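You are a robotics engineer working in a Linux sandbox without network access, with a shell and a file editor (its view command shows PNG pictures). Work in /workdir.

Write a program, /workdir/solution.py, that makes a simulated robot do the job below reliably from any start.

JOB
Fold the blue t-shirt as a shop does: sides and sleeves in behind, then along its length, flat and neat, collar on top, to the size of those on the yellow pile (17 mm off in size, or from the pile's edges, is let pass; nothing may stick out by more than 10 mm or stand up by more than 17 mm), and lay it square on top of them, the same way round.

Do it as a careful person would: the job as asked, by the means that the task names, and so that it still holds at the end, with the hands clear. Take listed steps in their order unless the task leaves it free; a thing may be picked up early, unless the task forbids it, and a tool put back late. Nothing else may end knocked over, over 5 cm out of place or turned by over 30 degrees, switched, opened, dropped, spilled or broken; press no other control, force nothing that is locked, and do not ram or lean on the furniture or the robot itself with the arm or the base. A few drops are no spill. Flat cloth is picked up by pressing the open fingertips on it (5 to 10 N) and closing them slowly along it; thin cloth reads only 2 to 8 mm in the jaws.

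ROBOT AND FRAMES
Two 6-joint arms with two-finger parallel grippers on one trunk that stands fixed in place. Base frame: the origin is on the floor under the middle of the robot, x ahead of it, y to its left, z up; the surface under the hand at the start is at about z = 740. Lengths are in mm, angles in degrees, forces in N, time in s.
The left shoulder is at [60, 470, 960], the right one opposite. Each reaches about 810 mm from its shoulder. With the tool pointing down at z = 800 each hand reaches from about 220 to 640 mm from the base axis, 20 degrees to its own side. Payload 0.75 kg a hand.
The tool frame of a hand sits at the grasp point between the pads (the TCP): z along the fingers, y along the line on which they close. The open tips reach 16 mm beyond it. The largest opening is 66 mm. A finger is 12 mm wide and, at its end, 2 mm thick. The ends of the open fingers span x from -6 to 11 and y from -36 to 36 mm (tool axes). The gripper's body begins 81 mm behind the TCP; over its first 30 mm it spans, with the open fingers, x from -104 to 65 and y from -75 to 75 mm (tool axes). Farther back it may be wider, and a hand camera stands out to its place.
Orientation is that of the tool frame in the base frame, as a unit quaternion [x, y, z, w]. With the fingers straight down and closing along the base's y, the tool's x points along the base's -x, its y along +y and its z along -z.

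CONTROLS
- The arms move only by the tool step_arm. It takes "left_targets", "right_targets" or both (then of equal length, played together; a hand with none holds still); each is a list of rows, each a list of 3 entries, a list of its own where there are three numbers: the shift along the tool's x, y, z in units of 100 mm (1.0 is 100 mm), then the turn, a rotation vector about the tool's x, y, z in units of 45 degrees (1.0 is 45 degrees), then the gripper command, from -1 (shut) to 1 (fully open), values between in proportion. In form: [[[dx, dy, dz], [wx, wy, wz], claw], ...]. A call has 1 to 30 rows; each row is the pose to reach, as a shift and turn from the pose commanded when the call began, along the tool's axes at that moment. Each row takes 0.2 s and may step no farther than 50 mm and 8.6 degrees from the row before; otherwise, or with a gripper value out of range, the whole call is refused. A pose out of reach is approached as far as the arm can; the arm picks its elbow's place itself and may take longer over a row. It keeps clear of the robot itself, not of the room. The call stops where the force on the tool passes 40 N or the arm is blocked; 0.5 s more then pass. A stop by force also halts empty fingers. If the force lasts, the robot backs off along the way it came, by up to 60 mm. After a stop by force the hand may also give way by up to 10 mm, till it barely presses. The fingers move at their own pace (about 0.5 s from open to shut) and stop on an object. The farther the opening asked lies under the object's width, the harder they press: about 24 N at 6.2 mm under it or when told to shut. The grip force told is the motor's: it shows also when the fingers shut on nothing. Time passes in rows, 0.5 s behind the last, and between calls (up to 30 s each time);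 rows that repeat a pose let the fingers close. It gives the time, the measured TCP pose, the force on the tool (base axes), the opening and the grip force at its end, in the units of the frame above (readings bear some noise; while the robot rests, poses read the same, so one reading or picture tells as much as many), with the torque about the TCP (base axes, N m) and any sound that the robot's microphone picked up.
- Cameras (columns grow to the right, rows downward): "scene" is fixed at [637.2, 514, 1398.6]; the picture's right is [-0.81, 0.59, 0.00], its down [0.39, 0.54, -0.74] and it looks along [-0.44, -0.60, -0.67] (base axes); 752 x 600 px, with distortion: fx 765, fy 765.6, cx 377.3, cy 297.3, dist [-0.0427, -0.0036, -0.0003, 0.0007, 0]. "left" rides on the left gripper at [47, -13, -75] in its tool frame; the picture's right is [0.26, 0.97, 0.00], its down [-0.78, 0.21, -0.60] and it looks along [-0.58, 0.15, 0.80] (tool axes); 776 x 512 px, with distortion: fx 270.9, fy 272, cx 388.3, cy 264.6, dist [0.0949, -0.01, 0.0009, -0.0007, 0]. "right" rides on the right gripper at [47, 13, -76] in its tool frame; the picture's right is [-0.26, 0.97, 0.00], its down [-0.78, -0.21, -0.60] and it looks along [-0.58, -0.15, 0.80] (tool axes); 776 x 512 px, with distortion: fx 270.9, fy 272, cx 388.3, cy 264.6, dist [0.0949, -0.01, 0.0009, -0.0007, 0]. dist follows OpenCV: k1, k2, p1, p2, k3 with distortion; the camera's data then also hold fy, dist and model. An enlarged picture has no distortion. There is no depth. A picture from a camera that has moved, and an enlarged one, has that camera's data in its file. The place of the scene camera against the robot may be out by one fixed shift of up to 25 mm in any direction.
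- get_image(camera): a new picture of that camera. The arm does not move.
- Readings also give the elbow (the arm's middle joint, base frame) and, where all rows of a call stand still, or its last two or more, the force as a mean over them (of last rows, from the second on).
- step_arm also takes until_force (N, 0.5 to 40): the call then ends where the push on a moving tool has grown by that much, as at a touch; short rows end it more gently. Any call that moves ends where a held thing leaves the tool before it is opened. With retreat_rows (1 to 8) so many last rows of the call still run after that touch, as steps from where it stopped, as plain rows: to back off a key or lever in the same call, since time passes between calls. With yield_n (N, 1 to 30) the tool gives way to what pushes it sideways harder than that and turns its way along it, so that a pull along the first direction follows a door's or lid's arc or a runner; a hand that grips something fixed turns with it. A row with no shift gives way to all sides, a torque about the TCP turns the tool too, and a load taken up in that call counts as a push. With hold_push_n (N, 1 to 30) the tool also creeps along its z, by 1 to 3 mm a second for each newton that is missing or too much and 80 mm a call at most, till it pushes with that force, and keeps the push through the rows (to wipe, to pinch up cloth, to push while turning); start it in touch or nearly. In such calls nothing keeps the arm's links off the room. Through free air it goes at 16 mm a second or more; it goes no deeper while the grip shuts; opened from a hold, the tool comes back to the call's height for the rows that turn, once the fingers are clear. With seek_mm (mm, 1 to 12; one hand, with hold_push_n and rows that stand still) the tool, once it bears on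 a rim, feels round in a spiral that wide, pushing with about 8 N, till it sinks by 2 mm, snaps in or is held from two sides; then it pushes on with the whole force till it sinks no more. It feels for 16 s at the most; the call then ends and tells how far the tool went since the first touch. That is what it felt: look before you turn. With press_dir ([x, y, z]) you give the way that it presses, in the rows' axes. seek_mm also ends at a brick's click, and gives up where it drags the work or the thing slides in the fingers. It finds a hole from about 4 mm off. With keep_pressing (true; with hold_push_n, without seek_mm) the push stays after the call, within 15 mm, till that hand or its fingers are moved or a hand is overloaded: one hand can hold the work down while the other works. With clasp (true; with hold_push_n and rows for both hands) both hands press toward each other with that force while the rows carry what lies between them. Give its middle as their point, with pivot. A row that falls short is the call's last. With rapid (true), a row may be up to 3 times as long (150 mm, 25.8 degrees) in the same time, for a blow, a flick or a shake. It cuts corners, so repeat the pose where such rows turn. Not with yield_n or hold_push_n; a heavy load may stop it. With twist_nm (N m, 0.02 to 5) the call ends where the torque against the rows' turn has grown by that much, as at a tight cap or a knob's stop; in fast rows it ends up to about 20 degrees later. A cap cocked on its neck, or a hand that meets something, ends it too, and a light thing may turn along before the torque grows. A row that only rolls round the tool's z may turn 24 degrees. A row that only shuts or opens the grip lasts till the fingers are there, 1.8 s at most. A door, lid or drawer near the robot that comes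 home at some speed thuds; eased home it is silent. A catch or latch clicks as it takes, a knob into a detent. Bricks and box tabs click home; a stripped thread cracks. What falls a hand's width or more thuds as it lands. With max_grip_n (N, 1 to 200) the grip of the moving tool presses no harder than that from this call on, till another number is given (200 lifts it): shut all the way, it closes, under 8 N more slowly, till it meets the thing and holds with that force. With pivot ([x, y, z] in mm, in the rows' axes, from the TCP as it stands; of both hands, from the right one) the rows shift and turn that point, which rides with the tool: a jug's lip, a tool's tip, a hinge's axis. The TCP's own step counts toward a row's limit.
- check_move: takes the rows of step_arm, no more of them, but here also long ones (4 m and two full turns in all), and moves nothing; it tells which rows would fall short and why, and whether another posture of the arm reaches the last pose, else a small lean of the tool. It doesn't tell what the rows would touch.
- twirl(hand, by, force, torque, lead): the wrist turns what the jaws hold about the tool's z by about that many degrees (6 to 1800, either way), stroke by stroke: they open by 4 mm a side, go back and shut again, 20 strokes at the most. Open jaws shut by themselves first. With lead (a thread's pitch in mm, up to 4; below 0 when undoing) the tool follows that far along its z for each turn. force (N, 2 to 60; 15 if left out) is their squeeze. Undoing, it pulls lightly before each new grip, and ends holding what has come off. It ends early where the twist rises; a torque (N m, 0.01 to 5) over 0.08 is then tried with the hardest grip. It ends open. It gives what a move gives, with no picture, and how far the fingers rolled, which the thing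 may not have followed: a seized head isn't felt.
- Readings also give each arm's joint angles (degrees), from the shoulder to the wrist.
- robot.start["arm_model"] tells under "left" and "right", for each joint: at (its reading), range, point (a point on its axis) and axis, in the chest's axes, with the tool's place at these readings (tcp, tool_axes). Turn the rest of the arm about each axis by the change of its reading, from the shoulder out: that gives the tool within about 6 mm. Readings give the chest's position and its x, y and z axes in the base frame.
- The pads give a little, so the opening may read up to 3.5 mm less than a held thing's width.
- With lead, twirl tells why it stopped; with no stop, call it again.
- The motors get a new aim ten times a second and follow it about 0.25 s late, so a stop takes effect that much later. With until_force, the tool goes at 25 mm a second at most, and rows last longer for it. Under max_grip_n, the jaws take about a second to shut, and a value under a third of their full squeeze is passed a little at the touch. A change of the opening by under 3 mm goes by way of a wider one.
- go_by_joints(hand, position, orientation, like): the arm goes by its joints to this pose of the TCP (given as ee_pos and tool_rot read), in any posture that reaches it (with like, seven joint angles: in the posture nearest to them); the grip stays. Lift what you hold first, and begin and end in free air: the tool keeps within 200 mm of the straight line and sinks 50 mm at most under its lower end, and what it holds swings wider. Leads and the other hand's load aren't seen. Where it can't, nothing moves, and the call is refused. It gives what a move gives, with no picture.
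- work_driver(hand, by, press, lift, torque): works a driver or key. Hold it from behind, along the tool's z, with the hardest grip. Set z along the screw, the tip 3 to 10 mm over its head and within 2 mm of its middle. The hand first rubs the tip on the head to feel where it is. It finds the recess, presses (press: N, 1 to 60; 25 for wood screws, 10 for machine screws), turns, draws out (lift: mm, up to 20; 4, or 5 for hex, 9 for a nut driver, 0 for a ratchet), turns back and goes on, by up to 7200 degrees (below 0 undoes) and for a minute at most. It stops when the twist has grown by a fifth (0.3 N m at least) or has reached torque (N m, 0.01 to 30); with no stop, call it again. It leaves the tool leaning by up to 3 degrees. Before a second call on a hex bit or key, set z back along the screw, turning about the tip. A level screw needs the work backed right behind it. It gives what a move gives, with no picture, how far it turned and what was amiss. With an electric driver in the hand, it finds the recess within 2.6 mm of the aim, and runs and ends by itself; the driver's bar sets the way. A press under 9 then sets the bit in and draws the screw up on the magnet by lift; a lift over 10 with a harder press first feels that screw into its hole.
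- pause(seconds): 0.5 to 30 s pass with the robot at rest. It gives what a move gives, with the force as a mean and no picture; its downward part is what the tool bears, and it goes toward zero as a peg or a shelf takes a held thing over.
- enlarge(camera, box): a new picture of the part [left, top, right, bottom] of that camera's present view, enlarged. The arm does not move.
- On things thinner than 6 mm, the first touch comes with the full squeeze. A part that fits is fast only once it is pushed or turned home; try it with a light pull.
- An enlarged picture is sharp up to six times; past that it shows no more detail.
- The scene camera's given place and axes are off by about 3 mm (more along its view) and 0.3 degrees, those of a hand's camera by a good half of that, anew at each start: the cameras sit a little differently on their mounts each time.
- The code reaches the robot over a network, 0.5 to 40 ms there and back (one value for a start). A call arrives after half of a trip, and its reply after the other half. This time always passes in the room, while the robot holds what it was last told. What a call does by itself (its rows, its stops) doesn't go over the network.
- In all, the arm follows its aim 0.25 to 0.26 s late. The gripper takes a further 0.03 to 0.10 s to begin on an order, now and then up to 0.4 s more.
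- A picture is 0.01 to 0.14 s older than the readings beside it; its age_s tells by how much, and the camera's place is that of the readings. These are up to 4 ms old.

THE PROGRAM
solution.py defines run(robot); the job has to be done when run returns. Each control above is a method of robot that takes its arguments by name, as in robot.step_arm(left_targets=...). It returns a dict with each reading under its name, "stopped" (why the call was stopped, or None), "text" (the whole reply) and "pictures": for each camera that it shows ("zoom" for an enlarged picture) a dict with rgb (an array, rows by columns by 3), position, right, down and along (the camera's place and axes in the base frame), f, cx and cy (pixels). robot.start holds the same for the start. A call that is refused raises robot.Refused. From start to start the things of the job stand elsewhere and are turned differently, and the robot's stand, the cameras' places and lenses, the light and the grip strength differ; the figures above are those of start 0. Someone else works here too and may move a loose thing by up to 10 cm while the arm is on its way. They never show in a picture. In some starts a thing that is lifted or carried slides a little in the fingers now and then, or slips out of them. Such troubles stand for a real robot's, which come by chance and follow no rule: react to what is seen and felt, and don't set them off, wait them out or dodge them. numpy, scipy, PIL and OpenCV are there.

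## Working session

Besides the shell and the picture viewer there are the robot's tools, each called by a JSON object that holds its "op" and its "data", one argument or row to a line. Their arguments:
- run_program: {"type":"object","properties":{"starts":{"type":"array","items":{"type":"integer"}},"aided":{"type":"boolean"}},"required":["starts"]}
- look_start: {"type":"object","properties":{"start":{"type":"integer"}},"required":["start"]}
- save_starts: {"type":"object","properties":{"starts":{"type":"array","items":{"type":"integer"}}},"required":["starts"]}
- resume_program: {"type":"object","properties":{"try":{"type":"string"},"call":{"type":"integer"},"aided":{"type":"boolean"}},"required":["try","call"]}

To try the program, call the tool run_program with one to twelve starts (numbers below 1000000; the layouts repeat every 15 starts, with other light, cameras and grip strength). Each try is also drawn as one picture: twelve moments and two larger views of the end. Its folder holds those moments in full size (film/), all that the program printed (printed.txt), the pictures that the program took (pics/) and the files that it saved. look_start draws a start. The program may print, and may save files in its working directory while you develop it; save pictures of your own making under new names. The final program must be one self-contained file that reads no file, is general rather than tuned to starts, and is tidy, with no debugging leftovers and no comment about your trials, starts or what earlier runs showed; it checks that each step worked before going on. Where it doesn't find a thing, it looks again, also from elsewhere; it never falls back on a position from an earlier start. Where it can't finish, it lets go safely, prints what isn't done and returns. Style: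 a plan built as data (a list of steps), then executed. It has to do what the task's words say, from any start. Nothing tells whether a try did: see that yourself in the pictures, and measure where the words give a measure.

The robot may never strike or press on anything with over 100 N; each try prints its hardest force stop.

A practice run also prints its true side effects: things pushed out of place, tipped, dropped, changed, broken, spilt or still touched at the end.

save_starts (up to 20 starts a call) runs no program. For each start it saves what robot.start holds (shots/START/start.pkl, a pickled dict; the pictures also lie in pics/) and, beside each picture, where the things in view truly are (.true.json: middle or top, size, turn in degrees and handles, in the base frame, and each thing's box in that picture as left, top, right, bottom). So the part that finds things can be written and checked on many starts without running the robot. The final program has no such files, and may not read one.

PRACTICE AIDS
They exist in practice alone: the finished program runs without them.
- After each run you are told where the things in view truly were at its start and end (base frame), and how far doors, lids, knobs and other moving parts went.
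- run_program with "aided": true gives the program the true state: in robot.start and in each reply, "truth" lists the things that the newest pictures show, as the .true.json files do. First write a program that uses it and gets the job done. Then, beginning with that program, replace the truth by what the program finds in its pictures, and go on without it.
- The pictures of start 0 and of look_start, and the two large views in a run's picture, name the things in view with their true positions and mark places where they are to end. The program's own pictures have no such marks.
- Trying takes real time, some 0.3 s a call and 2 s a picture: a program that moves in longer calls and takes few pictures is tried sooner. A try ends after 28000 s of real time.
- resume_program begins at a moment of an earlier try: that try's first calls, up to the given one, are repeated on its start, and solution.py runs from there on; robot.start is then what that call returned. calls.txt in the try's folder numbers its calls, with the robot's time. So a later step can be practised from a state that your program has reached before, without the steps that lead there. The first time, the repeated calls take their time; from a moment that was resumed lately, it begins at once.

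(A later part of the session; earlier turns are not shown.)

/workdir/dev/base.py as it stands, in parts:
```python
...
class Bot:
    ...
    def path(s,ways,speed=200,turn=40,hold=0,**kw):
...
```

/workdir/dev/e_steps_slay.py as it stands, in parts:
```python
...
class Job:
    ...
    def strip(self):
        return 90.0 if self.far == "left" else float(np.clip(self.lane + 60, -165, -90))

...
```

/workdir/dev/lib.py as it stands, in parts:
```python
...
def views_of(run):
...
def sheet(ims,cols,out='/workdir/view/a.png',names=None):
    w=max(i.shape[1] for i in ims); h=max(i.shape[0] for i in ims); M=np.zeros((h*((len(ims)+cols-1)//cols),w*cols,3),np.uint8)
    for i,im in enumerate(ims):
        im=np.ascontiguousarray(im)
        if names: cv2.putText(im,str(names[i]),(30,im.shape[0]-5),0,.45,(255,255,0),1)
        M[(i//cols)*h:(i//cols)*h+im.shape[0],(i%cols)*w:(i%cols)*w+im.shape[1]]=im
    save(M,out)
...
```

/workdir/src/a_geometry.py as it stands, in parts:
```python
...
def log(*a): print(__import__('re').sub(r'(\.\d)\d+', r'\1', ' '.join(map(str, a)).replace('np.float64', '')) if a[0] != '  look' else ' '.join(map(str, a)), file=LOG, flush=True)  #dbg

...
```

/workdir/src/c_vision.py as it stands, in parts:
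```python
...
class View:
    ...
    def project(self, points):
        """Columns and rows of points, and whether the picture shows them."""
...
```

{"op": "run_program", "data": {
  "starts": [15,16,17,18,19,20,21,23,25,26,27,28],
  "aided": true
}}

```text
start 15: the program ran to its end; ended at 438 s after 275 calls; force stops 0; side effects: boat tee is still touched; picture: runs/081_start15/film.png
truly, at the start (base frame, mm): blue t-shirt middle [482.0, 110.0, 768.0], its own corners (two of the hem, then the upper outer ends) [[515.0, 40.0, 742.0], [441.0, 100.0, 741.0], [560.0, 149.0, 741.0], [531.0, 112.0, 776.0]], the middle of its top edge [524.0, 123.0, 769.0], 22% lying open; folded yellow t-shirt middle [415.0, 335.0, 771.0], turned -86.0 degrees; folded yellow t-shirt middle [428.0, 342.0, 750.0], turned -89.0 degrees; red tape gun middle [589.0, -256.0, 769.0], turned 10.0 degrees; brown carton left bottom flap middle [305.0, -405.0, 749.0], turned to 0.0 degrees (shut 90.0, open 0.0); brown carton left wall middle [395.0, -405.0, 749.0], turned to 2.0 degrees (shut 90.0, open 0.0); brown carton left top flap middle [485.0, -405.0, 749.0], turned to 0.0 degrees (shut 90.0, open 0.0); brown carton front bottom flap middle [301.0, -440.0, 742.0], turned to 0.0 degrees (shut 90.0, open 0.0); brown carton middle [395.0, -440.0, 742.0], turned -90.0 degrees
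truly, at the end (base frame, mm): blue t-shirt middle [476.0, 92.0, 863.0], its own corners (two of the hem, then the upper outer ends) [[475.0, 83.0, 1060.0], [503.0, 84.0, 1005.0], [446.0, 159.0, 741.0], [456.0, -2.0, 743.0]], the middle of its top edge [509.0, 65.0, 761.0], 15% lying open; brown carton left bottom flap middle [305.0, -405.0, 749.0], turned to 0.0 degrees (shut 90.0, open 0.0); brown carton left wall middle [395.0, -405.0, 749.0], turned to 2.0 degrees (shut 90.0, open 0.0); brown carton front bottom flap middle [301.0, -440.0, 742.0], turned to 0.0 degrees (shut 90.0, open 0.0); folded yellow t-shirt middle [415.0, 335.0, 771.0], turned -86.0 degrees; brown carton middle [395.0, -440.0, 742.0], turned -90.0 degrees; brown carton left top flap middle [485.0, -405.0, 749.0], turned to 0.0 degrees (shut 90.0, open 0.0); folded yellow t-shirt middle [428.0, 342.0, 750.0], turned -89.0 degrees; brown carton front top flap middle [489.0, -440.0, 742.0], turned to 0.0 degrees (shut 90.0, open 0.0); red tape gun middle [589.0, -256.0, 769.0], turned 10.0 degrees
truly, parts that move: brown carton left bottom flap turns from 90 (shut) to 0 (open) degrees: 0 at the start, 0 to 0 on the way, 0 at the end; brown carton left wall turns from 90 (shut) to 0 (open) degrees: 2 at the start, 2 to 2 on the way, 2 at the end; brown carton left top flap turns from 90 (shut) to 0 (open) degrees: 0 at the start, 0 to 0 on the way, 0 at the end; brown carton front bottom flap turns from 90 (shut) to 0 (open) degrees: 0 at the start, 0 to 0 on the way, 0 at the end; brown carton front top flap turns from 90 (shut) to 0 (open) degrees: 0 at the start, 0 to 0 on the way, 0 at the end; brown carton back wall turns from 90 (shut) to 0 (open) degrees: 178 at the start, 178 to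 178 on the way, 178 at the end; brown carton back top flap turns from 90 (shut) to 0 (open) degrees: 0 at the start, 0 to 0 on the way, 0 at the end; brown carton back bottom flap turns from 90 (shut) to 0 (open) degrees: 0 at the start, 0 to 0 on the way, 0 at the end
hold it by a hem corner and the opposite sleeve: a move was cut short
hold it by a hem corner and the opposite sleeve: the shirt does not hang out to its full length
hold it by a hem corner and the opposite sleeve: the cloth slipped out of the fingers

start 16: the program ran to its end; ended at 286 s after 194 calls; force stops 0; side effects: boat tee is still touched; picture: runs/081_start16/film.png
truly, at the start (base frame, mm): blue t-shirt middle [435.0, 90.0, 768.0], its own corners (two of the hem, then the upper outer ends) [[467.0, 19.0, 742.0], [394.0, 80.0, 741.0], [513.0, 127.0, 741.0], [485.0, 91.0, 777.0]], the middle of its top edge [477.0, 102.0, 769.0], 22% lying open; folded yellow t-shirt middle [396.0, 341.0, 771.0], turned -99.0 degrees; folded yellow t-shirt middle [406.0, 338.0, 750.0], turned -102.0 degrees; red tape gun middle [589.0, -256.0, 769.0], turned 10.0 degrees; brown carton left wall middle [395.0, -405.0, 749.0], turned to 2.0 degrees (shut 90.0, open 0.0); brown carton left bottom flap middle [305.0, -405.0, 749.0], turned to 0.0 degrees (shut 90.0, open 0.0)
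truly, at the end (base frame, mm): blue t-shirt middle [422.0, -28.0, 751.0], its own corners (two of the hem, then the upper outer ends) [[610.0, 45.0, 753.0], [589.0, -35.0, 741.0], [292.0, -100.0, 776.0], [335.0, -2.0, 752.0]], the middle of its top edge [239.0, -34.0, 743.0], 43% lying open; brown carton left bottom flap middle [305.0, -405.0, 749.0], turned to 0.0 degrees (shut 90.0, open 0.0); brown carton left wall middle [395.0, -405.0, 749.0], turned to 2.0 degrees (shut 90.0, open 0.0); brown carton front bottom flap middle [301.0, -440.0, 742.0], turned to 0.0 degrees (shut 90.0, open 0.0); brown carton middle [395.0, -440.0, 742.0], turned -90.0 degrees; brown carton left top flap middle [485.0, -405.0, 749.0], turned to 0.0 degrees (shut 90.0, open 0.0); red tape gun middle [585.0, -269.0, 769.0], turned 8.0 degrees; folded yellow t-shirt middle [396.0, 341.0, 771.0], turned -99.0 degrees; folded yellow t-shirt middle [406.0, 338.0, 750.0], turned -102.0 degrees
truly, parts that move: brown carton left wall turns from 90 (shut) to 0 (open) degrees: 2 at the start, 2 to 2 on the way, 2 at the end; brown carton left bottom flap turns from 90 (shut) to 0 (open) degrees: 0 at the start, 0 to 0 on the way, 0 at the end; brown carton left top flap turns from 90 (shut) to 0 (open) degrees: 0 at the start, 0 to 0 on the way, 0 at the end; brown carton front bottom flap turns from 90 (shut) to 0 (open) degrees: 0 at the start, 0 to 0 on the way, 0 at the end; brown carton front top flap turns from 90 (shut) to 0 (open) degrees: 0 at the start, 0 to 0 on the way, 0 at the end; brown carton back wall turns from 90 (shut) to 0 (open) degrees: 178 at the start, 178 to 178 on the way, 178 at the end; brown carton back top flap turns from 90 (shut) to 0 (open) degrees: 0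 at the start, 0 to 0 on the way, 0 at the end; brown carton back bottom flap turns from 90 (shut) to 0 (open) degrees: 0 at the start, 0 to 0 on the way, 0 at the end
fold it along its length: the cloth slipped out of the fingers

start 17: the program ran to its end; ended at 88 s after 74 calls; force stops 0; side effects: tee pile is still touched; picture: runs/081_start17/film.png
truly, at the start (base frame, mm): blue t-shirt middle [495.0, -80.0, 768.0], its own corners (two of the hem, then the upper outer ends) [[566.0, -112.0, 742.0], [470.0, -114.0, 741.0], [529.0, 0.0, 741.0], [531.0, -46.0, 776.0]], the middle of its top edge [519.0, -42.0, 769.0], 22% lying open; folded yellow t-shirt middle [524.0, 155.0, 771.0], turned -79.0 degrees; folded yellow t-shirt middle [534.0, 167.0, 750.0], turned -82.0 degrees; red tape gun middle [589.0, -456.0, 769.0], turned 10.0 degrees; brown carton left wall middle [395.0, -605.0, 749.0], turned to 2.0 degrees (shut 90.0, open 0.0); brown carton left top flap middle [485.0, -605.0, 749.0], turned to 0.0 degrees (shut 90.0, open 0.0); brown carton left bottom flap middle [305.0, -605.0, 749.0], turned to 0.0 degrees (shut 90.0, open 0.0); brown carton middle [395.0, -640.0, 742.0], turned -90.0 degrees
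truly, at the end (base frame, mm): blue t-shirt middle [495.0, -80.0, 768.0], its own corners (two of the hem, then the upper outer ends) [[566.0, -112.0, 742.0], [470.0, -114.0, 741.0], [529.0, 0.0, 741.0], [531.0, -46.0, 776.0]], the middle of its top edge [519.0, -42.0, 769.0], 22% lying open; folded yellow t-shirt middle [518.0, 160.0, 768.0], turned -83.0 degrees; folded yellow t-shirt middle [531.0, 169.0, 750.0], turned -85.0 degrees
truly, parts that move: brown carton left wall turns from 90 (shut) to 0 (open) degrees: 2 at the start, 2 to 2 on the way, 2 at the end; brown carton left top flap turns from 90 (shut) to 0 (open) degrees: 0 at the start, 0 to 0 on the way, 0 at the end; brown carton left bottom flap turns from 90 (shut) to 0 (open) degrees: 0 at the start, 0 to 0 on the way, 0 at the end; door lever turns from 0 (shut) to 40 (open) degrees: -0 at the start, -0 to -0 on the way, -0 at the end; brown carton front top flap turns from 90 (shut) to 0 (open) degrees: 0 at the start, 0 to 0 on the way, 0 at the end; brown carton front bottom flap turns from 90 (shut) to 0 (open) degrees: 0 at the start, 0 to 0 on the way, 0 at the end; light switch rocker turns from -7 (shut) to 7 (open) degrees: 7 at the start, 7 to 7 on the way, 7 at the end
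make room for folding: a move was cut short
make room for folding: a move was cut short
make room for folding: a move was cut short
make room for folding: a move was cut short
make room for folding: a move was cut short

start 18: the program ran to its end; ended at 368 s after 236 calls; force stops 0; side effects: none; picture: runs/081_start18/film.png
truly, at the start (base frame, mm): blue t-shirt middle [310.0, 40.0, 768.0], its own corners (two of the hem, then the upper outer ends) [[369.0, -10.0, 742.0], [276.0, 15.0, 741.0], [365.0, 108.0, 741.0], [354.0, 63.0, 776.0]], the middle of its top edge [343.0, 70.0, 769.0], 22% lying open; folded yellow t-shirt middle [398.0, 260.0, 771.0], turned -103.0 degrees; folded yellow t-shirt middle [407.0, 259.0, 750.0], turned -105.0 degrees
truly, at the end (base frame, mm): blue t-shirt middle [378.0, 265.0, 797.0], its own corners (two of the hem, then the upper outer ends) [[462.0, 243.0, 798.0], [465.0, 289.0, 792.0], [445.0, 293.0, 798.0], [347.0, 261.0, 794.0]], the middle of its top edge [472.0, 203.0, 788.0], 27% lying open; folded yellow t-shirt middle [398.0, 260.0, 771.0], turned -103.0 degrees; red tape gun middle [489.0, -356.0, 769.0], turned 10.0 degrees; folded yellow t-shirt middle [407.0, 259.0, 750.0], turned -105.0 degrees; brown carton left wall middle [295.0, -505.0, 749.0], turned to 2.0 degrees (shut 90.0, open 0.0); brown carton left top flap middle [385.0, -505.0, 749.0], turned to 0.0 degrees (shut 90.0, open 0.0); brown carton left bottom flap middle [205.0, -505.0, 749.0], turned to 0.0 degrees (shut 90.0, open 0.0); brown carton middle [295.0, -540.0, 742.0], turned -90.0 degrees; brown carton front top flap middle [389.0, -540.0, 742.0], turned to 0.0 degrees (shut 90.0, open 0.0); brown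 carton front bottom flap middle [201.0, -540.0, 742.0], turned to 0.0 degrees (shut 90.0, open 0.0)
truly, parts that move: brown carton left wall turns from 90 (shut) to 0 (open) degrees: 2 at the start, 2 to 2 on the way, 2 at the end; brown carton left top flap turns from 90 (shut) to 0 (open) degrees: 0 at the start, 0 to 0 on the way, 0 at the end; brown carton left bottom flap turns from 90 (shut) to 0 (open) degrees: 0 at the start, 0 to 0 on the way, 0 at the end; brown carton front top flap turns from 90 (shut) to 0 (open) degrees: 0 at the start, 0 to 0 on the way, 0 at the end; brown carton front bottom flap turns from 90 (shut) to 0 (open) degrees: 0 at the start, 0 to 0 on the way, 0 at the end; door lever turns from 0 (shut) to 40 (open) degrees: -0 at the start, -0 to -0 on the way, -0 at the end; light switch rocker turns from -7 (shut) to 7 (open) degrees: 7 at the start, 7 to 7 on the way, 7 at the end; brown carton back wall turns from 90 (shut) to 0 (open) degrees: 178 at the start, 178 to 178 on the way, 178 at the end

start 19: the program ran to its end; ended at 310 s after 217 calls; force stops 0; side effects: boat tee is still touched; picture: runs/081_start19/film.png
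truly, at the start (base frame, mm): blue t-shirt middle [434.0, -18.0, 768.0], its own corners (two of the hem, then the upper outer ends) [[471.0, -86.0, 742.0], [394.0, -29.0, 741.0], [511.0, 24.0, 741.0], [484.0, -13.0, 777.0]], the middle of its top edge [476.0, -2.0, 769.0], 22% lying open; folded yellow t-shirt middle [451.0, 189.0, 771.0], turned -83.0 degrees; red tape gun middle [539.0, -406.0, 769.0], turned 10.0 degrees; folded yellow t-shirt middle [463.0, 199.0, 750.0], turned -85.0 degrees
truly, at the end (base frame, mm): blue t-shirt middle [436.0, -84.0, 750.0], its own corners (two of the hem, then the upper outer ends) [[628.0, -13.0, 752.0], [616.0, 19.0, 765.0], [327.0, -79.0, 755.0], [358.0, -152.0, 769.0]], the middle of its top edge [254.0, -134.0, 742.0], 43% lying open; folded yellow t-shirt middle [459.0, 203.0, 750.0], turned -86.0 degrees; folded yellow t-shirt middle [437.0, 214.0, 771.0], turned -89.0 degrees; red tape gun middle [539.0, -406.0, 769.0], turned 10.0 degrees; brown carton left bottom flap middle [255.0, -555.0, 749.0], turned to 0.0 degrees (shut 90.0, open 0.0); brown carton left wall middle [345.0, -555.0, 749.0], turned to 2.0 degrees (shut 90.0, open 0.0); brown carton left top flap middle [435.0, -555.0, 749.0], turned to 0.0 degrees (shut 90.0, open 0.0); brown carton front bottom flap middle [251.0, -590.0, 742.0], turned to 0.0 degrees (shut 90.0, open 0.0); brown carton middle [345.0, -590.0, 742.0], turned -90.0 degrees; brown carton front top flap middle [439.0, -590.0, 742.0], turned to 0.0 degrees (shut 90.0, open 0.0)
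truly, parts that move: brown carton left wall turns from 90 (shut) to 0 (open) degrees: 2 at the start, 2 to 2 on the way, 2 at the end; brown carton left bottom flap turns from 90 (shut) to 0 (open) degrees: 0 at the start, 0 to 0 on the way, 0 at the end; brown carton left top flap turns from 90 (shut) to 0 (open) degrees: 0 at the start, 0 to 0 on the way, 0 at the end; door lever turns from 0 (shut) to 40 (open) degrees: -0 at the start, -0 to -0 on the way, -0 at the end; brown carton front top flap turns from 90 (shut) to 0 (open) degrees: 0 at the start, 0 to 0 on the way, 0 at the end; brown carton front bottom flap turns from 90 (shut) to 0 (open) degrees: 0 at the start, 0 to 0 on the way, 0 at the end; light switch rocker turns from -7 (shut) to 7 (open) degrees: 7 at the start, 7 to 7 on the way, 7 at the end; brown carton back bottom flap turns from 90 (shut) to 0 (open) degrees: 0 at the start, 0 to 0 on the way, 0 at the end
make room for folding: a move was cut short
make room for folding: a move was cut short
make room for folding: a move was cut short
fold it along its length: a move was cut short

start 20: the program ran to its end; ended at 91 s after 74 calls; force stops 0; side effects: tee pile is still touched; picture: runs/081_start20/film.png
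truly, at the start (base frame, mm): blue t-shirt middle [418.0, -138.0, 768.0], its own corners (two of the hem, then the upper outer ends) [[481.0, -182.0, 742.0], [386.0, -167.0, 741.0], [466.0, -66.0, 741.0], [460.0, -111.0, 776.0]], the middle of its top edge [448.0, -105.0, 769.0], 22% lying open; folded yellow t-shirt middle [433.0, 138.0, 771.0], turned -85.0 degrees; folded yellow t-shirt middle [445.0, 145.0, 750.0], turned -88.0 degrees; red tape gun middle [539.0, -506.0, 769.0], turned 10.0 degrees; brown carton left wall middle [345.0, -655.0, 749.0], turned to 2.0 degrees (shut 90.0, open 0.0); brown carton left top flap middle [435.0, -655.0, 749.0], turned to 0.0 degrees (shut 90.0, open 0.0); brown carton left bottom flap middle [255.0, -655.0, 749.0], turned to 0.0 degrees (shut 90.0, open 0.0); brown carton middle [345.0, -690.0, 742.0], turned -90.0 degrees; brown carton front top flap middle [439.0, -690.0, 742.0], turned to 0.0 degrees (shut 90.0, open 0.0); brown carton front bottom flap middle [251.0, -690.0, 742.0], turned to 0.0 degrees (shut 90.0, open 0.0)
truly, at the end (base frame, mm): blue t-shirt middle [418.0, -138.0, 768.0], its own corners (two of the hem, then the upper outer ends) [[481.0, -182.0, 742.0], [386.0, -167.0, 741.0], [466.0, -66.0, 741.0], [460.0, -111.0, 776.0]], the middle of its top edge [448.0, -105.0, 769.0], 22% lying open; folded yellow t-shirt middle [430.0, 145.0, 770.0], turned -87.0 degrees; folded yellow t-shirt middle [442.0, 150.0, 750.0], turned -89.0 degrees; red tape gun middle [539.0, -506.0, 769.0], turned 10.0 degrees
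truly, parts that move: brown carton left wall turns from 90 (shut) to 0 (open) degrees: 2 at the start, 2 to 2 on the way, 2 at the end; brown carton left top flap turns from 90 (shut) to 0 (open) degrees: 0 at the start, 0 to 0 on the way, 0 at the end; brown carton left bottom flap turns from 90 (shut) to 0 (open) degrees: 0 at the start, 0 to 0 on the way, 0 at the end; brown carton front top flap turns from 90 (shut) to 0 (open) degrees: 0 at the start, 0 to 0 on the way, 0 at the end; brown carton front bottom flap turns from 90 (shut) to 0 (open) degrees: 0 at the start, 0 to 0 on the way, 0 at the end; door lever turns from 0 (shut) to 40 (open) degrees: -0 at the start, -0 to -0 on the way, -0 at the end; light switch rocker turns from -7 (shut) to 7 (open) degrees: 7 at the start, 7 to 7 on the way, 7 at the end
make room for folding: a move was cut short
make room for folding: a move was cut short
make room for folding: a move was cut short
make room for folding: a move was cut short
make room for folding: a move was cut short

start 21: the program ran to its end; ended at 306 s after 192 calls; force stops 0; side effects: boat tee is still touched; picture: runs/081_start21/film.png
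truly, at the start (base frame, mm): blue t-shirt middle [418.0, 57.0, 768.0], its own corners (two of the hem, then the upper outer ends) [[465.0, -5.0, 742.0], [380.0, 39.0, 741.0], [486.0, 111.0, 741.0], [466.0, 69.0, 776.0]], the middle of its top edge [457.0, 79.0, 769.0], 22% lying open; folded yellow t-shirt middle [469.0, 265.0, 771.0], turned -102.0 degrees; folded yellow t-shirt middle [478.0, 264.0, 750.0], turned -105.0 degrees; red tape gun middle [589.0, -356.0, 769.0], turned 10.0 degrees
truly, at the end (base frame, mm): blue t-shirt middle [441.0, -55.0, 750.0], its own corners (two of the hem, then the upper outer ends) [[639.0, -68.0, 756.0], [618.0, 8.0, 778.0], [352.0, -10.0, 758.0], [358.0, -103.0, 748.0]], the middle of its top edge [245.0, -59.0, 742.0], 48% lying open; brown carton left bottom flap middle [305.0, -505.0, 749.0], turned to 0.0 degrees (shut 90.0, open 0.0); folded yellow t-shirt middle [469.0, 265.0, 771.0], turned -102.0 degrees; brown carton left wall middle [395.0, -505.0, 749.0], turned to 2.0 degrees (shut 90.0, open 0.0); brown carton front bottom flap middle [301.0, -540.0, 742.0], turned to 0.0 degrees (shut 90.0, open 0.0); red tape gun middle [589.0, -356.0, 769.0], turned 10.0 degrees; brown carton middle [395.0, -540.0, 742.0], turned -90.0 degrees; brown carton left top flap middle [485.0, -505.0, 749.0], turned to 0.0 degrees (shut 90.0, open 0.0); brown carton front top flap middle [489.0, -540.0, 742.0], turned to 0.0 degrees (shut 90.0, open 0.0)
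truly, parts that move: brown carton left bottom flap turns from 90 (shut) to 0 (open) degrees: 0 at the start, 0 to 0 on the way, 0 at the end; brown carton left wall turns from 90 (shut) to 0 (open) degrees: 2 at the start, 2 to 2 on the way, 2 at the end; brown carton front bottom flap turns from 90 (shut) to 0 (open) degrees: 0 at the start, 0 to 0 on the way, 0 at the end; brown carton left top flap turns from 90 (shut) to 0 (open) degrees: 0 at the start, 0 to 0 on the way, 0 at the end; brown carton front top flap turns from 90 (shut) to 0 (open) degrees: 0 at the start, 0 to 0 on the way, 0 at the end; light switch rocker turns from -7 (shut) to 7 (open) degrees: 7 at the start, 7 to 7 on the way, 7 at the end; brown carton back bottom flap turns from 90 (shut) to 0 (open) degrees: 0 at the start, 0 to 0 on the way, 0 at the end; brown carton back wall turns from 90 (shut) to 0 (open) degrees: 178 at the start, 178 to 178 on the way, 178 at the end
fold it along its length: a move was cut short

start 23: the program ran to its end; ended at 465 s after 247 calls; force stops 0; side effects: boat tee is still touched; picture: runs/081_start23/film.png
truly, at the start (base frame, mm): blue t-shirt middle [336.0, -14.0, 768.0], its own corners (two of the hem, then the upper outer ends) [[387.0, -73.0, 742.0], [299.0, -34.0, 741.0], [402.0, 44.0, 741.0], [384.0, 1.0, 776.0]], the middle of its top edge [374.0, 10.0, 769.0], 22% lying open; folded yellow t-shirt middle [411.0, 251.0, 771.0], turned -94.0 degrees; folded yellow t-shirt middle [421.0, 250.0, 750.0], turned -96.0 degrees; red tape gun middle [489.0, -356.0, 769.0], turned 10.0 degrees
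truly, at the end (base frame, mm): blue t-shirt middle [488.0, -18.0, 1078.0], its own corners (two of the hem, then the upper outer ends) [[468.0, 181.0, 1184.0], [453.0, 16.0, 966.0], [461.0, -234.0, 1195.0], [470.0, 117.0, 907.0]], the middle of its top edge [462.0, -135.0, 982.0], 23% lying open; light switch rocker middle [683.0, 220.0, 1193.0], turned to 7.0 degrees (shut -7.0, open 7.0); folded yellow t-shirt middle [411.0, 251.0, 771.0], turned -94.0 degrees
truly, parts that move: brown carton left wall turns from 90 (shut) to 0 (open) degrees: 2 at the start, 2 to 2 on the way, 2 at the end; brown carton left top flap turns from 90 (shut) to 0 (open) degrees: 0 at the start, 0 to 0 on the way, 0 at the end; brown carton left bottom flap turns from 90 (shut) to 0 (open) degrees: 0 at the start, 0 to 0 on the way, 0 at the end; brown carton front top flap turns from 90 (shut) to 0 (open) degrees: 0 at the start, 0 to 0 on the way, 0 at the end; brown carton front bottom flap turns from 90 (shut) to 0 (open) degrees: 0 at the start, 0 to 0 on the way, 0 at the end; door lever turns from 0 (shut) to 40 (open) degrees: -0 at the start, -0 to -0 on the way, -0 at the end; light switch rocker turns from -7 (shut) to 7 (open) degrees: 7 at the start, 7 to 7 on the way, 7 at the end; brown carton back top flap turns from 90 (shut) to 0 (open) degrees: 0 at the start, 0 to 0 on the way, 0 at the end
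hold it by a hem corner and the opposite sleeve: a move was cut short

start 25: the program ran to its end; ended at 93 s after 74 calls; force stops 0; side effects: tee pile is still touched; picture: runs/081_start25/film.png
truly, at the start (base frame, mm): blue t-shirt middle [436.0, -150.0, 768.0], its own corners (two of the hem, then the upper outer ends) [[478.0, -216.0, 742.0], [396.0, -165.0, 741.0], [508.0, -102.0, 741.0], [485.0, -142.0, 776.0]], the middle of its top edge [476.0, -131.0, 769.0], 22% lying open; folded yellow t-shirt middle [384.0, 95.0, 771.0], turned -91.0 degrees; folded yellow t-shirt middle [394.0, 97.0, 750.0], turned -94.0 degrees; red tape gun middle [539.0, -506.0, 769.0], turned 10.0 degrees; brown carton left top flap middle [435.0, -655.0, 749.0], turned to 0.0 degrees (shut 90.0, open 0.0); brown carton left wall middle [345.0, -655.0, 749.0], turned to 2.0 degrees (shut 90.0, open 0.0); brown carton front top flap middle [439.0, -690.0, 742.0], turned to 0.0 degrees (shut 90.0, open 0.0)
truly, at the end (base frame, mm): blue t-shirt middle [436.0, -150.0, 768.0], its own corners (two of the hem, then the upper outer ends) [[478.0, -216.0, 742.0], [396.0, -165.0, 741.0], [508.0, -102.0, 741.0], [485.0, -142.0, 776.0]], the middle of its top edge [476.0, -131.0, 769.0], 22% lying open; folded yellow t-shirt middle [382.0, 103.0, 769.0], turned -92.0 degrees; folded yellow t-shirt middle [392.0, 103.0, 750.0], turned -95.0 degrees; red tape gun middle [539.0, -506.0, 769.0], turned 10.0 degrees
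truly, parts that move: brown carton left top flap turns from 90 (shut) to 0 (open) degrees: 0 at the start, 0 to 0 on the way, 0 at the end; brown carton left wall turns from 90 (shut) to 0 (open) degrees: 2 at the start, 2 to 2 on the way, 2 at the end; brown carton front top flap turns from 90 (shut) to 0 (open) degrees: 0 at the start, 0 to 0 on the way, 0 at the end; brown carton left bottom flap turns from 90 (shut) to 0 (open) degrees: 0 at the start, 0 to 0 on the way, 0 at the end; door lever turns from 0 (shut) to 40 (open) degrees: -0 at the start, -0 to -0 on the way, -0 at the end; light switch rocker turns from -7 (shut) to 7 (open) degrees: 7 at the start, 7 to 7 on the way, 7 at the end
make room for folding: a move was cut short
make room for folding: a move was cut short
make room for folding: a move was cut short
make room for folding: a move was cut short
make room for folding: a move was cut short

start 26: the program ran to its end; ended at 91 s after 74 calls; force stops 0; side effects: tee pile is still touched; picture: runs/081_start26/film.png
truly, at the start (base frame, mm): blue t-shirt middle [532.0, -141.0, 768.0], its own corners (two of the hem, then the upper outer ends) [[594.0, -188.0, 742.0], [500.0, -169.0, 741.0], [583.0, -71.0, 741.0], [575.0, -116.0, 776.0]], the middle of its top edge [563.0, -110.0, 769.0], 22% lying open; folded yellow t-shirt middle [426.0, 100.0, 771.0], turned -81.0 degrees; folded yellow t-shirt middle [438.0, 111.0, 750.0], turned -84.0 degrees; red tape gun middle [639.0, -506.0, 769.0], turned 10.0 degrees
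truly, at the end (base frame, mm): blue t-shirt middle [532.0, -141.0, 768.0], its own corners (two of the hem, then the upper outer ends) [[594.0, -188.0, 742.0], [500.0, -169.0, 741.0], [583.0, -71.0, 741.0], [575.0, -116.0, 776.0]], the middle of its top edge [563.0, -110.0, 769.0], 22% lying open; folded yellow t-shirt middle [421.0, 109.0, 769.0], turned -83.0 degrees; folded yellow t-shirt middle [433.0, 117.0, 750.0], turned -86.0 degrees
truly, parts that move: brown carton left bottom flap turns from 90 (shut) to 0 (open) degrees: 0 at the start, 0 to 0 on the way, 0 at the end; brown carton left wall turns from 90 (shut) to 0 (open) degrees: 2 at the start, 2 to 2 on the way, 2 at the end
make room for folding: a move was cut short
make room for folding: a move was cut short
make room for folding: a move was cut short
make room for folding: a move was cut short
make room for folding: a move was cut short

start 27: the program ran to its end; ended at 446 s after 259 calls; force stops 0; side effects: boat tee is still touched; picture: runs/081_start27/film.png
truly, at the start (base frame, mm): blue t-shirt middle [380.0, 63.0, 768.0], its own corners (two of the hem, then the upper outer ends) [[443.0, 17.0, 742.0], [348.0, 35.0, 741.0], [430.0, 134.0, 741.0], [422.0, 89.0, 777.0]], the middle of its top edge [411.0, 95.0, 769.0], 22% lying open; folded yellow t-shirt middle [410.0, 312.0, 771.0], turned -83.0 degrees; folded yellow t-shirt middle [421.0, 322.0, 750.0], turned -85.0 degrees; red tape gun middle [539.0, -306.0, 769.0], turned 10.0 degrees; brown carton left wall middle [345.0, -455.0, 749.0], turned to 2.0 degrees (shut 90.0, open 0.0)
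truly, at the end (base frame, mm): blue t-shirt middle [492.0, -5.0, 1077.0], its own corners (two of the hem, then the upper outer ends) [[473.0, -212.0, 1198.0], [462.0, -56.0, 967.0], [463.0, 202.0, 1230.0], [498.0, -114.0, 887.0]], the middle of its top edge [463.0, 120.0, 1005.0], 23% lying open; light switch rocker middle [733.0, 270.0, 1193.0], turned to 7.0 degrees (shut -7.0, open 7.0)
truly, parts that move: brown carton left wall turns from 90 (shut) to 0 (open) degrees: 2 at the start, 2 to 2 on the way, 2 at the end; brown carton left bottom flap turns from 90 (shut) to 0 (open) degrees: 0 at the start, 0 to 0 on the way, 0 at the end; brown carton left top flap turns from 90 (shut) to 0 (open) degrees: 0 at the start, 0 to 0 on the way, 0 at the end; brown carton front bottom flap turns from 90 (shut) to 0 (open) degrees: 0 at the start, 0 to 0 on the way, 0 at the end; light switch rocker turns from -7 (shut) to 7 (open) degrees: 7 at the start, 7 to 7 on the way, 7 at the end; brown carton front top flap turns from 90 (shut) to 0 (open) degrees: 0 at the start, 0 to 0 on the way, 0 at the end; brown carton back top flap turns from 90 (shut) to 0 (open) degrees: 0 at the start, 0 to 0 on the way, 0 at the end; brown carton back wall turns from 90 (shut) to 0 (open) degrees: 178 at the start, 178 to 178 on the way, 178 at the end
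hold it by a hem corner and the opposite sleeve: the shirt does not hang out to its full length

start 28: the program ran to its end; ended at 420 s after 271 calls; force stops 0; side effects: boat tee is still touched; picture: runs/081_start28/film.png
truly, at the start (base frame, mm): blue t-shirt middle [424.0, -88.0, 768.0], its own corners (two of the hem, then the upper outer ends) [[466.0, -154.0, 742.0], [384.0, -103.0, 741.0], [496.0, -40.0, 741.0], [473.0, -80.0, 776.0]], the middle of its top edge [464.0, -70.0, 769.0], 22% lying open; folded yellow t-shirt middle [476.0, 224.0, 771.0], turned -97.0 degrees; folded yellow t-shirt middle [486.0, 221.0, 750.0], turned -99.0 degrees
truly, at the end (base frame, mm): blue t-shirt middle [441.0, -94.0, 749.0], its own corners (two of the hem, then the upper outer ends) [[603.0, -33.0, 762.0], [638.0, -74.0, 762.0], [353.0, -155.0, 753.0], [351.0, -66.0, 770.0]], the middle of its top edge [248.0, -119.0, 742.0], 48% lying open; red tape gun middle [539.0, -406.0, 769.0], turned 10.0 degrees; brown carton left bottom flap middle [255.0, -555.0, 749.0], turned to 0.0 degrees (shut 90.0, open 0.0); brown carton left wall middle [345.0, -555.0, 749.0], turned to 2.0 degrees (shut 90.0, open 0.0); brown carton left top flap middle [435.0, -555.0, 749.0], turned to 0.0 degrees (shut 90.0, open 0.0); folded yellow t-shirt middle [476.0, 224.0, 771.0], turned -97.0 degrees; brown carton front bottom flap middle [251.0, -590.0, 742.0], turned to 0.0 degrees (shut 90.0, open 0.0); brown carton middle [345.0, -590.0, 742.0], turned -90.0 degrees; folded yellow t-shirt middle [486.0, 221.0, 750.0], turned -99.0 degrees
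truly, parts that move: brown carton left wall turns from 90 (shut) to 0 (open) degrees: 2 at the start, 2 to 2 on the way, 2 at the end; brown carton left bottom flap turns from 90 (shut) to 0 (open) degrees: 0 at the start, 0 to 0 on the way, 0 at the end; brown carton left top flap turns from 90 (shut) to 0 (open) degrees: 0 at the start, 0 to 0 on the way, 0 at the end; door lever turns from 0 (shut) to 40 (open) degrees: -0 at the start, -0 to -0 on the way, -0 at the end; brown carton front top flap turns from 90 (shut) to 0 (open) degrees: 0 at the start, 0 to 0 on the way, 0 at the end; brown carton front bottom flap turns from 90 (shut) to 0 (open) degrees: 0 at the start, 0 to 0 on the way, 0 at the end; light switch rocker turns from -7 (shut) to 7 (open) degrees: 7 at the start, 7 to 7 on the way, 7 at the end; brown carton back wall turns from 90 (shut) to 0 (open) degrees: 178 at the start, 178 to 178 on the way, 178 at the end
hold it by both hem corners: the cloth slipped out of the fingers
fold it along its length: a move was cut short
```

```bash
cd /workdir; cat > dev/bs.py <<'F'
"batch summary: python3 dev/bs.py [prefix]"
import sys,os,re,glob
p=sys.argv[1] if len(sys.argv)>1 else sorted(os.listdir('/workdir/runs'))[-1][:3]
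S=dict(calibrate='cal',make_room='room',pick_up='pick',take_diagonal='diag',take_sleeves='slv',lay_by_sleeves='layS',take_hem='hem',lay_by_hem='layH',check_face='face',fold_left_sleeve='fL',fold_right_sleeve='fR',fold_sides='sides',fold_length='len',draw_pile_near='draw',lay_on_pile='lay',put_pile_back='back',recover='REC')
for r in sorted(glob.glob(f'/workdir/runs/{p}_*'),key=lambda r:int(r.split('start')[1])):
    o=[]
    for l in open(r+'/log.txt'):
        w=l.split()
        if l.startswith('====='): o.append(S.get(w[1],w[1])+(f"@{float(w[5]):.0f}" if w[1] in('check_face','end','put_pile_back','recover') and len(w)>5 else ''))
        elif l.startswith('span'): o.append(w[1].split('.')[0])
        elif l.startswith('SETBACK'): o.append('<'+' '.join(w[1:])[:60]+'>')
    pr=open(r+'/printed.txt').read()
    print(r.split('start')[1],' '.join(o),('CRASH '+pr[-300:]) if 'Traceback' in pr else '')
F
python3 dev/bs.py
```

```text
15 cal room pick diag 342 490 slv diag <a move was cut short> REC@103 room pick diag 441 458 396 432 None None None <the shirt does not hang out to its full length> REC@264 diag 403 457 433 428 None 382 <the cloth slipped out of the fingers> REC@400 room pick diag 
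16 cal room pick diag 347 486 slv diag 480 slv layS hem layH face@183 fL fR sides len <the cloth slipped out of the fingers> 
17 cal room <a move was cut short> REC@26 room <a move was cut short> REC@42 room <a move was cut short> REC@57 room <a move was cut short> REC@73 room <a move was cut short> 
18 cal room pick diag 361 456 465 slv layS hem layH face@185 fL fR sides len draw lay back@368 
19 cal room <a move was cut short> REC@26 room <a move was cut short> REC@42 room <a move was cut short> REC@57 room pick diag 279 474 slv layS hem layH face@208 fL fR sides len <a move was cut short> 
20 cal room <a move was cut short> REC@27 room <a move was cut short> REC@43 room <a move was cut short> REC@59 room <a move was cut short> REC@75 room <a move was cut short> 
21 cal room pick diag 281 471 slv diag 467 slv layS hem layH face@194 fL fR sides len <a move was cut short> 
23 cal room pick diag 342 <a move was cut short> REC@73 diag 481 434 451 449 478 slv diag 444 446 440 477 slv diag 442 439 461 479 slv diag None 455 464 slv 
25 cal room <a move was cut short> REC@26 room <a move was cut short> REC@43 room <a move was cut short> REC@60 room <a move was cut short> REC@76 room <a move was cut short> 
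26 cal room <a move was cut short> REC@26 room <a move was cut short> REC@43 room <a move was cut short> REC@59 room <a move was cut short> REC@75 room <a move was cut short> 
27 cal room pick diag None 380 479 slv diag None 459 473 slv diag None None None None 451 460 437 <the shirt does not hang out to its full length> REC@328 diag 453 459 475 slv diag 445 479 slv 
28 cal room pick diag 381 476 slv layS hem <the cloth slipped out of the fingers> REC@142 room pick diag 396 479 slv diag 475 slv layS hem layH face@318 fL fR sides len <a move was cut short> 
```

```bash
cd /workdir; for s in 17 25 19 21 28 15 23; do echo "== $s"; grep -B1 -m1 "^STOP" runs/081_start$s/log.txt | cut -c1-330; done; for s in 19; do grep -B2 "^STOP" runs/081_start$s/log.txt | tail -3| cut -c1-330; done; grep "^bound\|^zero\|^lane" runs/081_start*/log.txt | sed 's/.*start//; s/log.txt//; s/array//g' | uniq | cut -c1-170
```

```text
== 17
  t=24.8 r=38 #25 l [439. 113. 789.] err [-1.1  6.3 12.5] rot 1 w 66.0 F [-4.3, 5.6, 2.9] q [-49.  75.  18.  16. 113.  33.]
STOP time: 24.8
== 25
  t=25.8 r=37 #25 l [347.  37. 789.] err [ 0.4  5.7 23.1] rot 1 w 66.0 F [1.2, -1.3, 1.2] q [-62.  75.  18.  15. 113.  31.]
STOP time: 25.8
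== 19
  t=25.2 r=39 #25 l [419.  92. 789.] err [-0.8  6.2 15.2] rot 1 w 66.1 F [-1.0, 2.1, 1.5] q [-52.  75.  18.  16. 112.  34.]
STOP time: 25.2
== 21
  t=305.3 r=1761 #191 l [254. -12. 756.] err [2.8 3.1 2.4] rot 1 w 43.9 F [-1.0, 1.8, 5.5] q [ -66.   43.   85.   -9.   41. -143.]
STOP time: 305.3
== 28
  t=419.5 r=2600 #270 l [242. -59. 762.] err [1.7 1.4 3. ] rot 1 w 43.7 F [0.7, 3.2, 9.5] q [ -70.   48.   73.   -5.   47. -157.]
STOP time: 419.5
== 15
  t=101.1 r=780 #67 r [ 400. -290. 1020.] err [ -1.1 115.  116.7] rot 60 w 63.6 F [-2.0, -0.8, -2.6] q [ 28. -20. 146.   0. -15.   0.]
STOP time: 101.1
== 23
  t=71.4 r=460 #50 l [ 400.  290. 1020.] err [ 46.1 -50.6  32.9] rot 7 w 66.0 F [4.7, -2.4, -0.2] q [-28. -20. 146.   0. -15.   0.]
STOP time: 71.4
  t=308.2 r=1486 #215 l [256. -64. 765.] err [ 1.4  6.7 -2.7] rot 1 w 43.8 F [1.2, 1.0, 2.3] q [ -69.   50.   69.   -5.   49. -158.]
  t=308.2 r=1486 #215 r [ 305. -208.  760.] err [-0.3 -0.3 -0.8] rot 0 w 44.1 F [0.1, 0.4, 2.9] q [ 40.  26. 121.  22.  34.  80.]
STOP time: 308.2
15/:zero {'left': ([ 0.1,  0.1,  0.1,  0.8, -0.2,  1.2]), 'right': ([ 0.2, -0. , -0. , -1.9, -0.6, -2. ])} bound -202.0 [412.3 336.1]
15/:lane 22.0 -13.0 0.0
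16/:zero {'left': ([-1. , -0.1, -0.1,  6.1, -2.2, -0.2]), 'right': ([ 0.3,  0.1,  0.1, -1.4, -0.2,  1. ])} bound -194.0 [406.6 352.6]
16/:lane 29.0 -6.0 0.0
17/:zero {'left': ([ 0.5,  0.2,  0.2, -1.1,  0.7, -0.7]), 'right': ([-0.4, -0.1, -0.1,  0.5, -1.6,  0.2])} bound -388.0 [515.1 157.5]
18/:zero {'left': ([ 0.1,  0.1,  0.1,  1.5,  0.5, -1.3]), 'right': ([ 0.3,  0.2,  0.2, -2.7, -1.3,  0.9])} bound -298.0 [393.9 266.1]
18/:lane -70.0 -50.0 6.2
19/:zero {'left': ([ 0.7,  0.1,  0.1, -2.4, -0.1,  0.5]), 'right': ([ 0.1,  0.2,  0.2,  0. , -3.1,  0.2])} bound -336.0 [448. 186.]
19/:lane -118.0 -50.0 13.7
20/:zero {'left': ([ 0.5,  0. ,  0. , -3.3,  1.1, -1.2]), 'right': ([ 0.3,  0.1,  0.1, -2.1,  1.3, -1. ])} bound -436.0 [425.3 137.1]
21/:zero {'left': ([ 0.5,  0. ,  0. , -1.4, -1.7, -0.3]), 'right': ([ 0.5,  0. ,  0. , -1.2, -1.1, -7.5])} bound -294.0 [471.  265.2]
21/:lane -67.0 -50.0 5.9
23/:zero {'left': ([ 1. , -0.2, -0.2, -5.9,  0.1, -3.5]), 'right': ([ 0.5, -0.1, -0.1, -3.2, -0.3,  1.5])} bound -298.0 [405.6 241.5]
23/:lane -75.0 -50.0 7.5
25/:zero {'left': ([ 0.2, -0. , -0. , -1. , -1.8, -0.9]), 'right': ([-0. , -0.1, -0.1, -0.1,  0.7, -1.9])} bound -436.0 [386.5 100.2]
26/:zero {'left': ([ 0.1,  0.2,  0.2,  0.7, -0.4, -2.5]), 'right': ([-0.4, -0. , -0. ,  2. , -1.3, -2.4])} bound -502.0 [421.8 108.7]
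27/:zero {'left': ([-0.9, -0.1, -0.1,  6.3,  0.5,  2.4]), 'right': ([-0.4,  0.2,  0.2,  0.6,  1.9, -0.1])} bound -222.0 [411.1 325.3]
27/:lane 4.0 -31.0 0.0
28/:zero {'left': ([-0.7, -0.1, -0.1,  4.5,  2.5, -3.4]), 'right': ([ 0.6, -0.1, -0.1, -3.5,  1.8,  3.4])} bound -344.0 [468.  234.8]
28/:lane -104.0 -50.0 9.1
```

```bash
cd /workdir; for s in 23 27; do echo == $s; grep -v "^  look\|^  t=" runs/081_start$s/log.txt | sed -n '/pick_up/,$p' | python3 -c "
import sys,re
last=None
for l in sys.stdin:
    if l.startswith('  truth'): last=l
    elif l.startswith(('span','far')):
        d=eval(last[8:]); print(l.strip(), [[int(v) for v in c] for c in d['own_corners']], prev if l.startswith('span') else '')
    elif l.startswith('tip'): prev=l.strip()
" | head -16; done
```

```text
== 23
span 342.0 [[526, -74, 1095], [366, -5, 934], [444, 8, 901], [455, -15, 1263]] tip [450.6   9.1 903.5]
span 481.9 [[360, 8, 867], [395, -25, 1016], [426, -3, 1364], [489, 72, 896]] tip [370.3  -0.1 871. ]
span 434.2 [[439, 19, 1349], [420, 71, 1126], [402, -42, 920], [473, -59, 1118]] tip [418.8 -46.  926.4]
span 451.1 [[392, 57, 909], [446, -51, 1075], [412, -18, 1351], [497, 15, 949]] tip [396.2  49.1 917.4]
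span 449.4 [[426, 32, 1357], [431, 73, 1119], [475, -31, 909], [467, 74, 1086]] tip [470.8 -29.1 915.7]
span 478.6 [[388, 58, 887], [347, -31, 1058], [426, -1, 1356], [453, 55, 923]] tip [391.8  49.2 894.4]
far tip right [532.   92.2] [[278, 187, 836], [425, -19, 741], [255, -322, 742], [521, 77, 742]] 
span 444.1 [[420, 34, 1360], [428, 32, 1123], [365, -26, 909], [435, 44, 1087]] tip [394.9 -18.2 918.2]
span 446.3 [[433, 75, 913], [392, 8, 1073], [392, -36, 1412], [430, 6, 962]] tip [440.   59.4 922.7]
span 440.6 [[415, 43, 1353], [456, 45, 1133], [448, -37, 914], [445, 63, 1079]] tip [465.3 -35.6 921.8]
span 477.6 [[378, 48, 882], [343, -29, 1054], [413, -20, 1360], [483, 51, 927]] tip [382.   44.6 891.4]
far tip right [536.   78.8] [[279, 193, 832], [420, -15, 742], [245, -309, 748], [535, 60, 741]] 
span 442.4 [[424, 36, 1353], [421, 41, 1126], [355, 11, 915], [433, 64, 1082]] tip [378.3   7.6 921.2]
span 439.1 [[392, 60, 922], [377, -34, 1074], [419, -9, 1356], [476, -51, 983]] tip [392.4  51.8 931. ]
span 461.3 [[429, 38, 1358], [413, 41, 1119], [491, -16, 904], [411, 55, 1075]] tip [489.7 -12.6 912.2]
span 479.3 [[371, 18, 877], [419, -1, 1042], [424, -12, 1361], [447, -5, 913]] tip [375.3  16.2 887.8]
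== 27
span None [[470, 37, 1252], [475, -25, 1016], [405, 1, 881], [491, 49, 1066]] tip [416.1   4.3 884.7]
span 380.4 [[465, 32, 1251], [471, -29, 1015], [400, 2, 876], [486, 42, 1064]] tip [410.7   3.8 883.2]
span 479.9 [[414, -39, 880], [380, -44, 1049], [414, 13, 1369], [445, 14, 926]] tip [411.9 -32.6 885.8]
far tip left [538.  -79.7] [[286, -257, 832], [443, -60, 741], [266, 242, 744], [534, -148, 741]] 
span None [[428, -24, 1363], [419, -20, 1110], [381, 5, 896], [430, -29, 1075]] tip [404.4   5.  902.2]
span 459.5 [[427, -23, 1364], [419, -17, 1110], [387, 12, 895], [430, -26, 1076]] tip [406.7  10.1 904.7]
span 473.2 [[386, -68, 893], [452, 5, 1055], [414, 10, 1360], [461, 24, 923]] tip [392.2 -63.  894.5]
far tip left [544.  -44.1] [[286, -250, 840], [431, -61, 742], [245, 222, 770], [552, -128, 743]] 
span None [[422, -31, 1365], [412, -19, 1128], [373, 41, 911], [409, -44, 1074]] tip [443.7 -15.6 912.1]
span None [[421, -30, 1366], [424, -22, 1126], [375, 30, 908], [421, -52, 1073]] tip [418.9  -7.  917.5]
span None [[421, -29, 1366], [414, -19, 1127], [373, 32, 909], [415, -44, 1072]] tip [402.4  22.  917.3]
span None [[420, -28, 1365], [411, -22, 1125], [369, 32, 905], [413, -47, 1070]] tip [402.7  14.5 913.4]
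span 451.5 [[420, -28, 1365], [415, -22, 1124], [368, 22, 903], [418, -45, 1069]] tip [390.4  23.7 912.4]
span 460.0 [[452, -84, 904], [434, 4, 1062], [418, 5, 1351], [480, 15, 944]] tip [443.3 -73.  911.2]
span 437.8 [[436, -16, 1354], [448, -32, 1148], [425, 65, 917], [477, -46, 1062]] tip [424.6  45.  925.8]
span 453.8 [[407, -57, 903], [391, -4, 1059], [412, 13, 1348], [422, 6, 950]] tip [405.2 -56.4 904.1]
```

```bash
cd /workdir; cat > dev/grabs.py <<'F'
import sys; sys.path.insert(0,'/workdir/dev')
from lib import *
ims=[];N=[]
for r,sel in eval(sys.argv[1]):
    run='/workdir/runs/'+r; V={v.n:v for v in views_of(run)}; looks=[];G=[];tips=[]
    for l in open(run+'/log.txt'):
        if l.startswith('  look'): looks.append(int(l.split()[2]))
        elif l.startswith('tip'): tips.append(np.array([float(x) for x in l[5:].strip(' []\n').split()]))
        elif l.startswith('  truth'): tr=eval(l[8:])
        elif l.startswith('span'): G.append((looks[-2:],tips[-1],l.split()[1],tr))
    for i in sel:
        ns,tip,sp,tr=G[i]
        for n in ns:
            v=V[n]; im=v.rgb.copy(); c,rw,_=v.project(tip); cv2.circle(im,(int(c),int(rw)),4,(255,0,0),-1)
            for k,p in enumerate(tr['own_corners']):
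                a,b,_=v.project(np.array(p)); cv2.circle(im,(int(a),int(b)),3,((255,255,0),(0,255,0))[k//2],-1)
            im=np.pad(im,((200,200),(200,200),(0,0)))[int(rw)+200-50:int(rw)+200+170,int(c)+200-105:int(c)+200+105][::-1,::-1]
            ims.append(np.uint8(255*(im/255.)**.7)); N.append(f'{r[9:]}.{i} {sp}')
sheet(ims,6,names=N)
F
python3 dev/grabs.py "[('081_start27',[0,1,3,4,6,7,9,10]),('081_start15',[3,4,5,6,7,8]),('081_start23',[2])]"; grep -A12 -m1 "^STOP" runs/081_start21/log.txt | cut -c1-400 | grep -v "^left\|^right";  grep -A25 -m1 "^STOP" runs/081_start15/log.txt | cut -c1-400 | grep -v "^left\|^right" | head -8; grep -B6 -m1 "^STOP" runs/081_start15/log.txt | cut -c1-200;  grep -A25 -m1 "^STOP" runs/081_start23/log.txt | cut -c1-400 | grep -v "^left\|^right" | head -5; grep -B6 -m1 "^STOP" runs/081_start23/log.txt | cut -c1-200
```

```text
STOP time: 305.3
STOP time: 101.1
chest position: [0.1, -0.1, 960.1]
chest axes: [[1.0, 0.0, 0.0], [0.0, 1.0, 0.0], [0.0, 0.0, 1.0]]
stopped in row 1 (left hand): the held thing left the tool; the commanded pose is now the measured one
SETBACK a move was cut short
peek setback [array([ 368.,  137., 1053.]), array([ 402., -174., 1118.])] [[[447.0, 247.0, 742.0], [433.0, 79.0, 752.0], [308.0, -192.0, 749.0], [494.0, 173.0, 741.0]], [411.0, -69.0, 742.0], 789.0] [([415.0, 335.0], -86.0)]
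===== recover call 70 t 102.6
  t=104.2 r=785 #71 l [ 363.  142. 1072.] err [ 0.5 -0.4 -4.9] rot 1 w 65.7 F [1.8, -1.0, 2.0] q [-47.  -2.  94.  -0.  59.   0.]
  look right 65 [[42.6, 13.9, 57.0, -1.7, 99.6, 18.0], [0.18, -0.04, -0.04, -1.92, -0.59, -1.96]]
far tip right [528.  95.]
  t=100.4 r=773 #66 l [ 362.  138. 1080.] err [ -1.6   6.1 -10.1] rot 2 w 0.0 F [-2.7, 3.8, -1.6] q [-48.  -2.  94.   0.  58.   0.]
===== take_diagonal call 66 t 100.4
  t=101.1 r=780 #67 l [ 420.   20. 1390.] err [ -57.3  122.1 -318.9] rot 58 w 0.0 F [2.4, -2.1, 2.1] q [-51.  13.  43.  -0.  38.   0.]
  t=101.1 r=780 #67 r [ 400. -290. 1020.] err [ -1.1 115.  116.7] rot 60 w 63.6 F [-2.0, -0.8, -2.6] q [ 28. -20. 146.   0. -15.   0.]
STOP time: 101.1
STOP time: 71.4
chest position: [-0.1, -0.0, 960.0]
chest axes: [[1.0, 0.0, 0.0], [0.0, 1.0, 0.0], [0.0, 0.0, 1.0]]
SETBACK a move was cut short
peek setback [array([ 457.,  232., 1042.]), array([ 451.,  -16., 1346.])] [[[369.0, 9.0, 849.0], [398.0, -15.0, 999.0], [436.0, -21.0, 1349.0], [493.0, 49.0, 871.0]], [464.0, -54.0, 1108.0], 1355.0] [([411.0, 251.0], -94.0)]
span 342.0
  t=67.7 r=434 #48 l [ 470.  109. 1230.] err [ -0.8  -4.9 -13.9] rot 2 w 7.4 F [-5.3, 4.4, -5.9] q [-41.  13.  53.  -0.  67.   0.]
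  t=67.7 r=434 #48 r [ 470. -184. 1230.] err [  5.    5.7 -21.2] rot 3 w 2.6 F [1.5, 1.5, -2.2] q [35.  9. 55.  0. 77.  0.]
  t=69.2 r=448 #49 l [ 470.  109. 1250.] err [  0.3  -2.9 -12.5] rot 2 w 66.0 F [-5.0, 5.8, -6.8] q [-41.  16.  44.  -0.  72.   0.]
  t=71.4 r=460 #50 r [ 420.  -20. 1390.] err [ 18.2 -10.6 -31.3] rot 7 w 2.8 F [-4.6, -5.9, -6.2] q [51. 13. 43.  0. 38.  0.]
  t=71.4 r=460 #50 l [ 400.  290. 1020.] err [ 46.1 -50.6  32.9] rot 7 w 66.0 F [4.7, -2.4, -0.2] q [-28. -20. 146.   0. -15.   0.]
STOP time: 71.4
```

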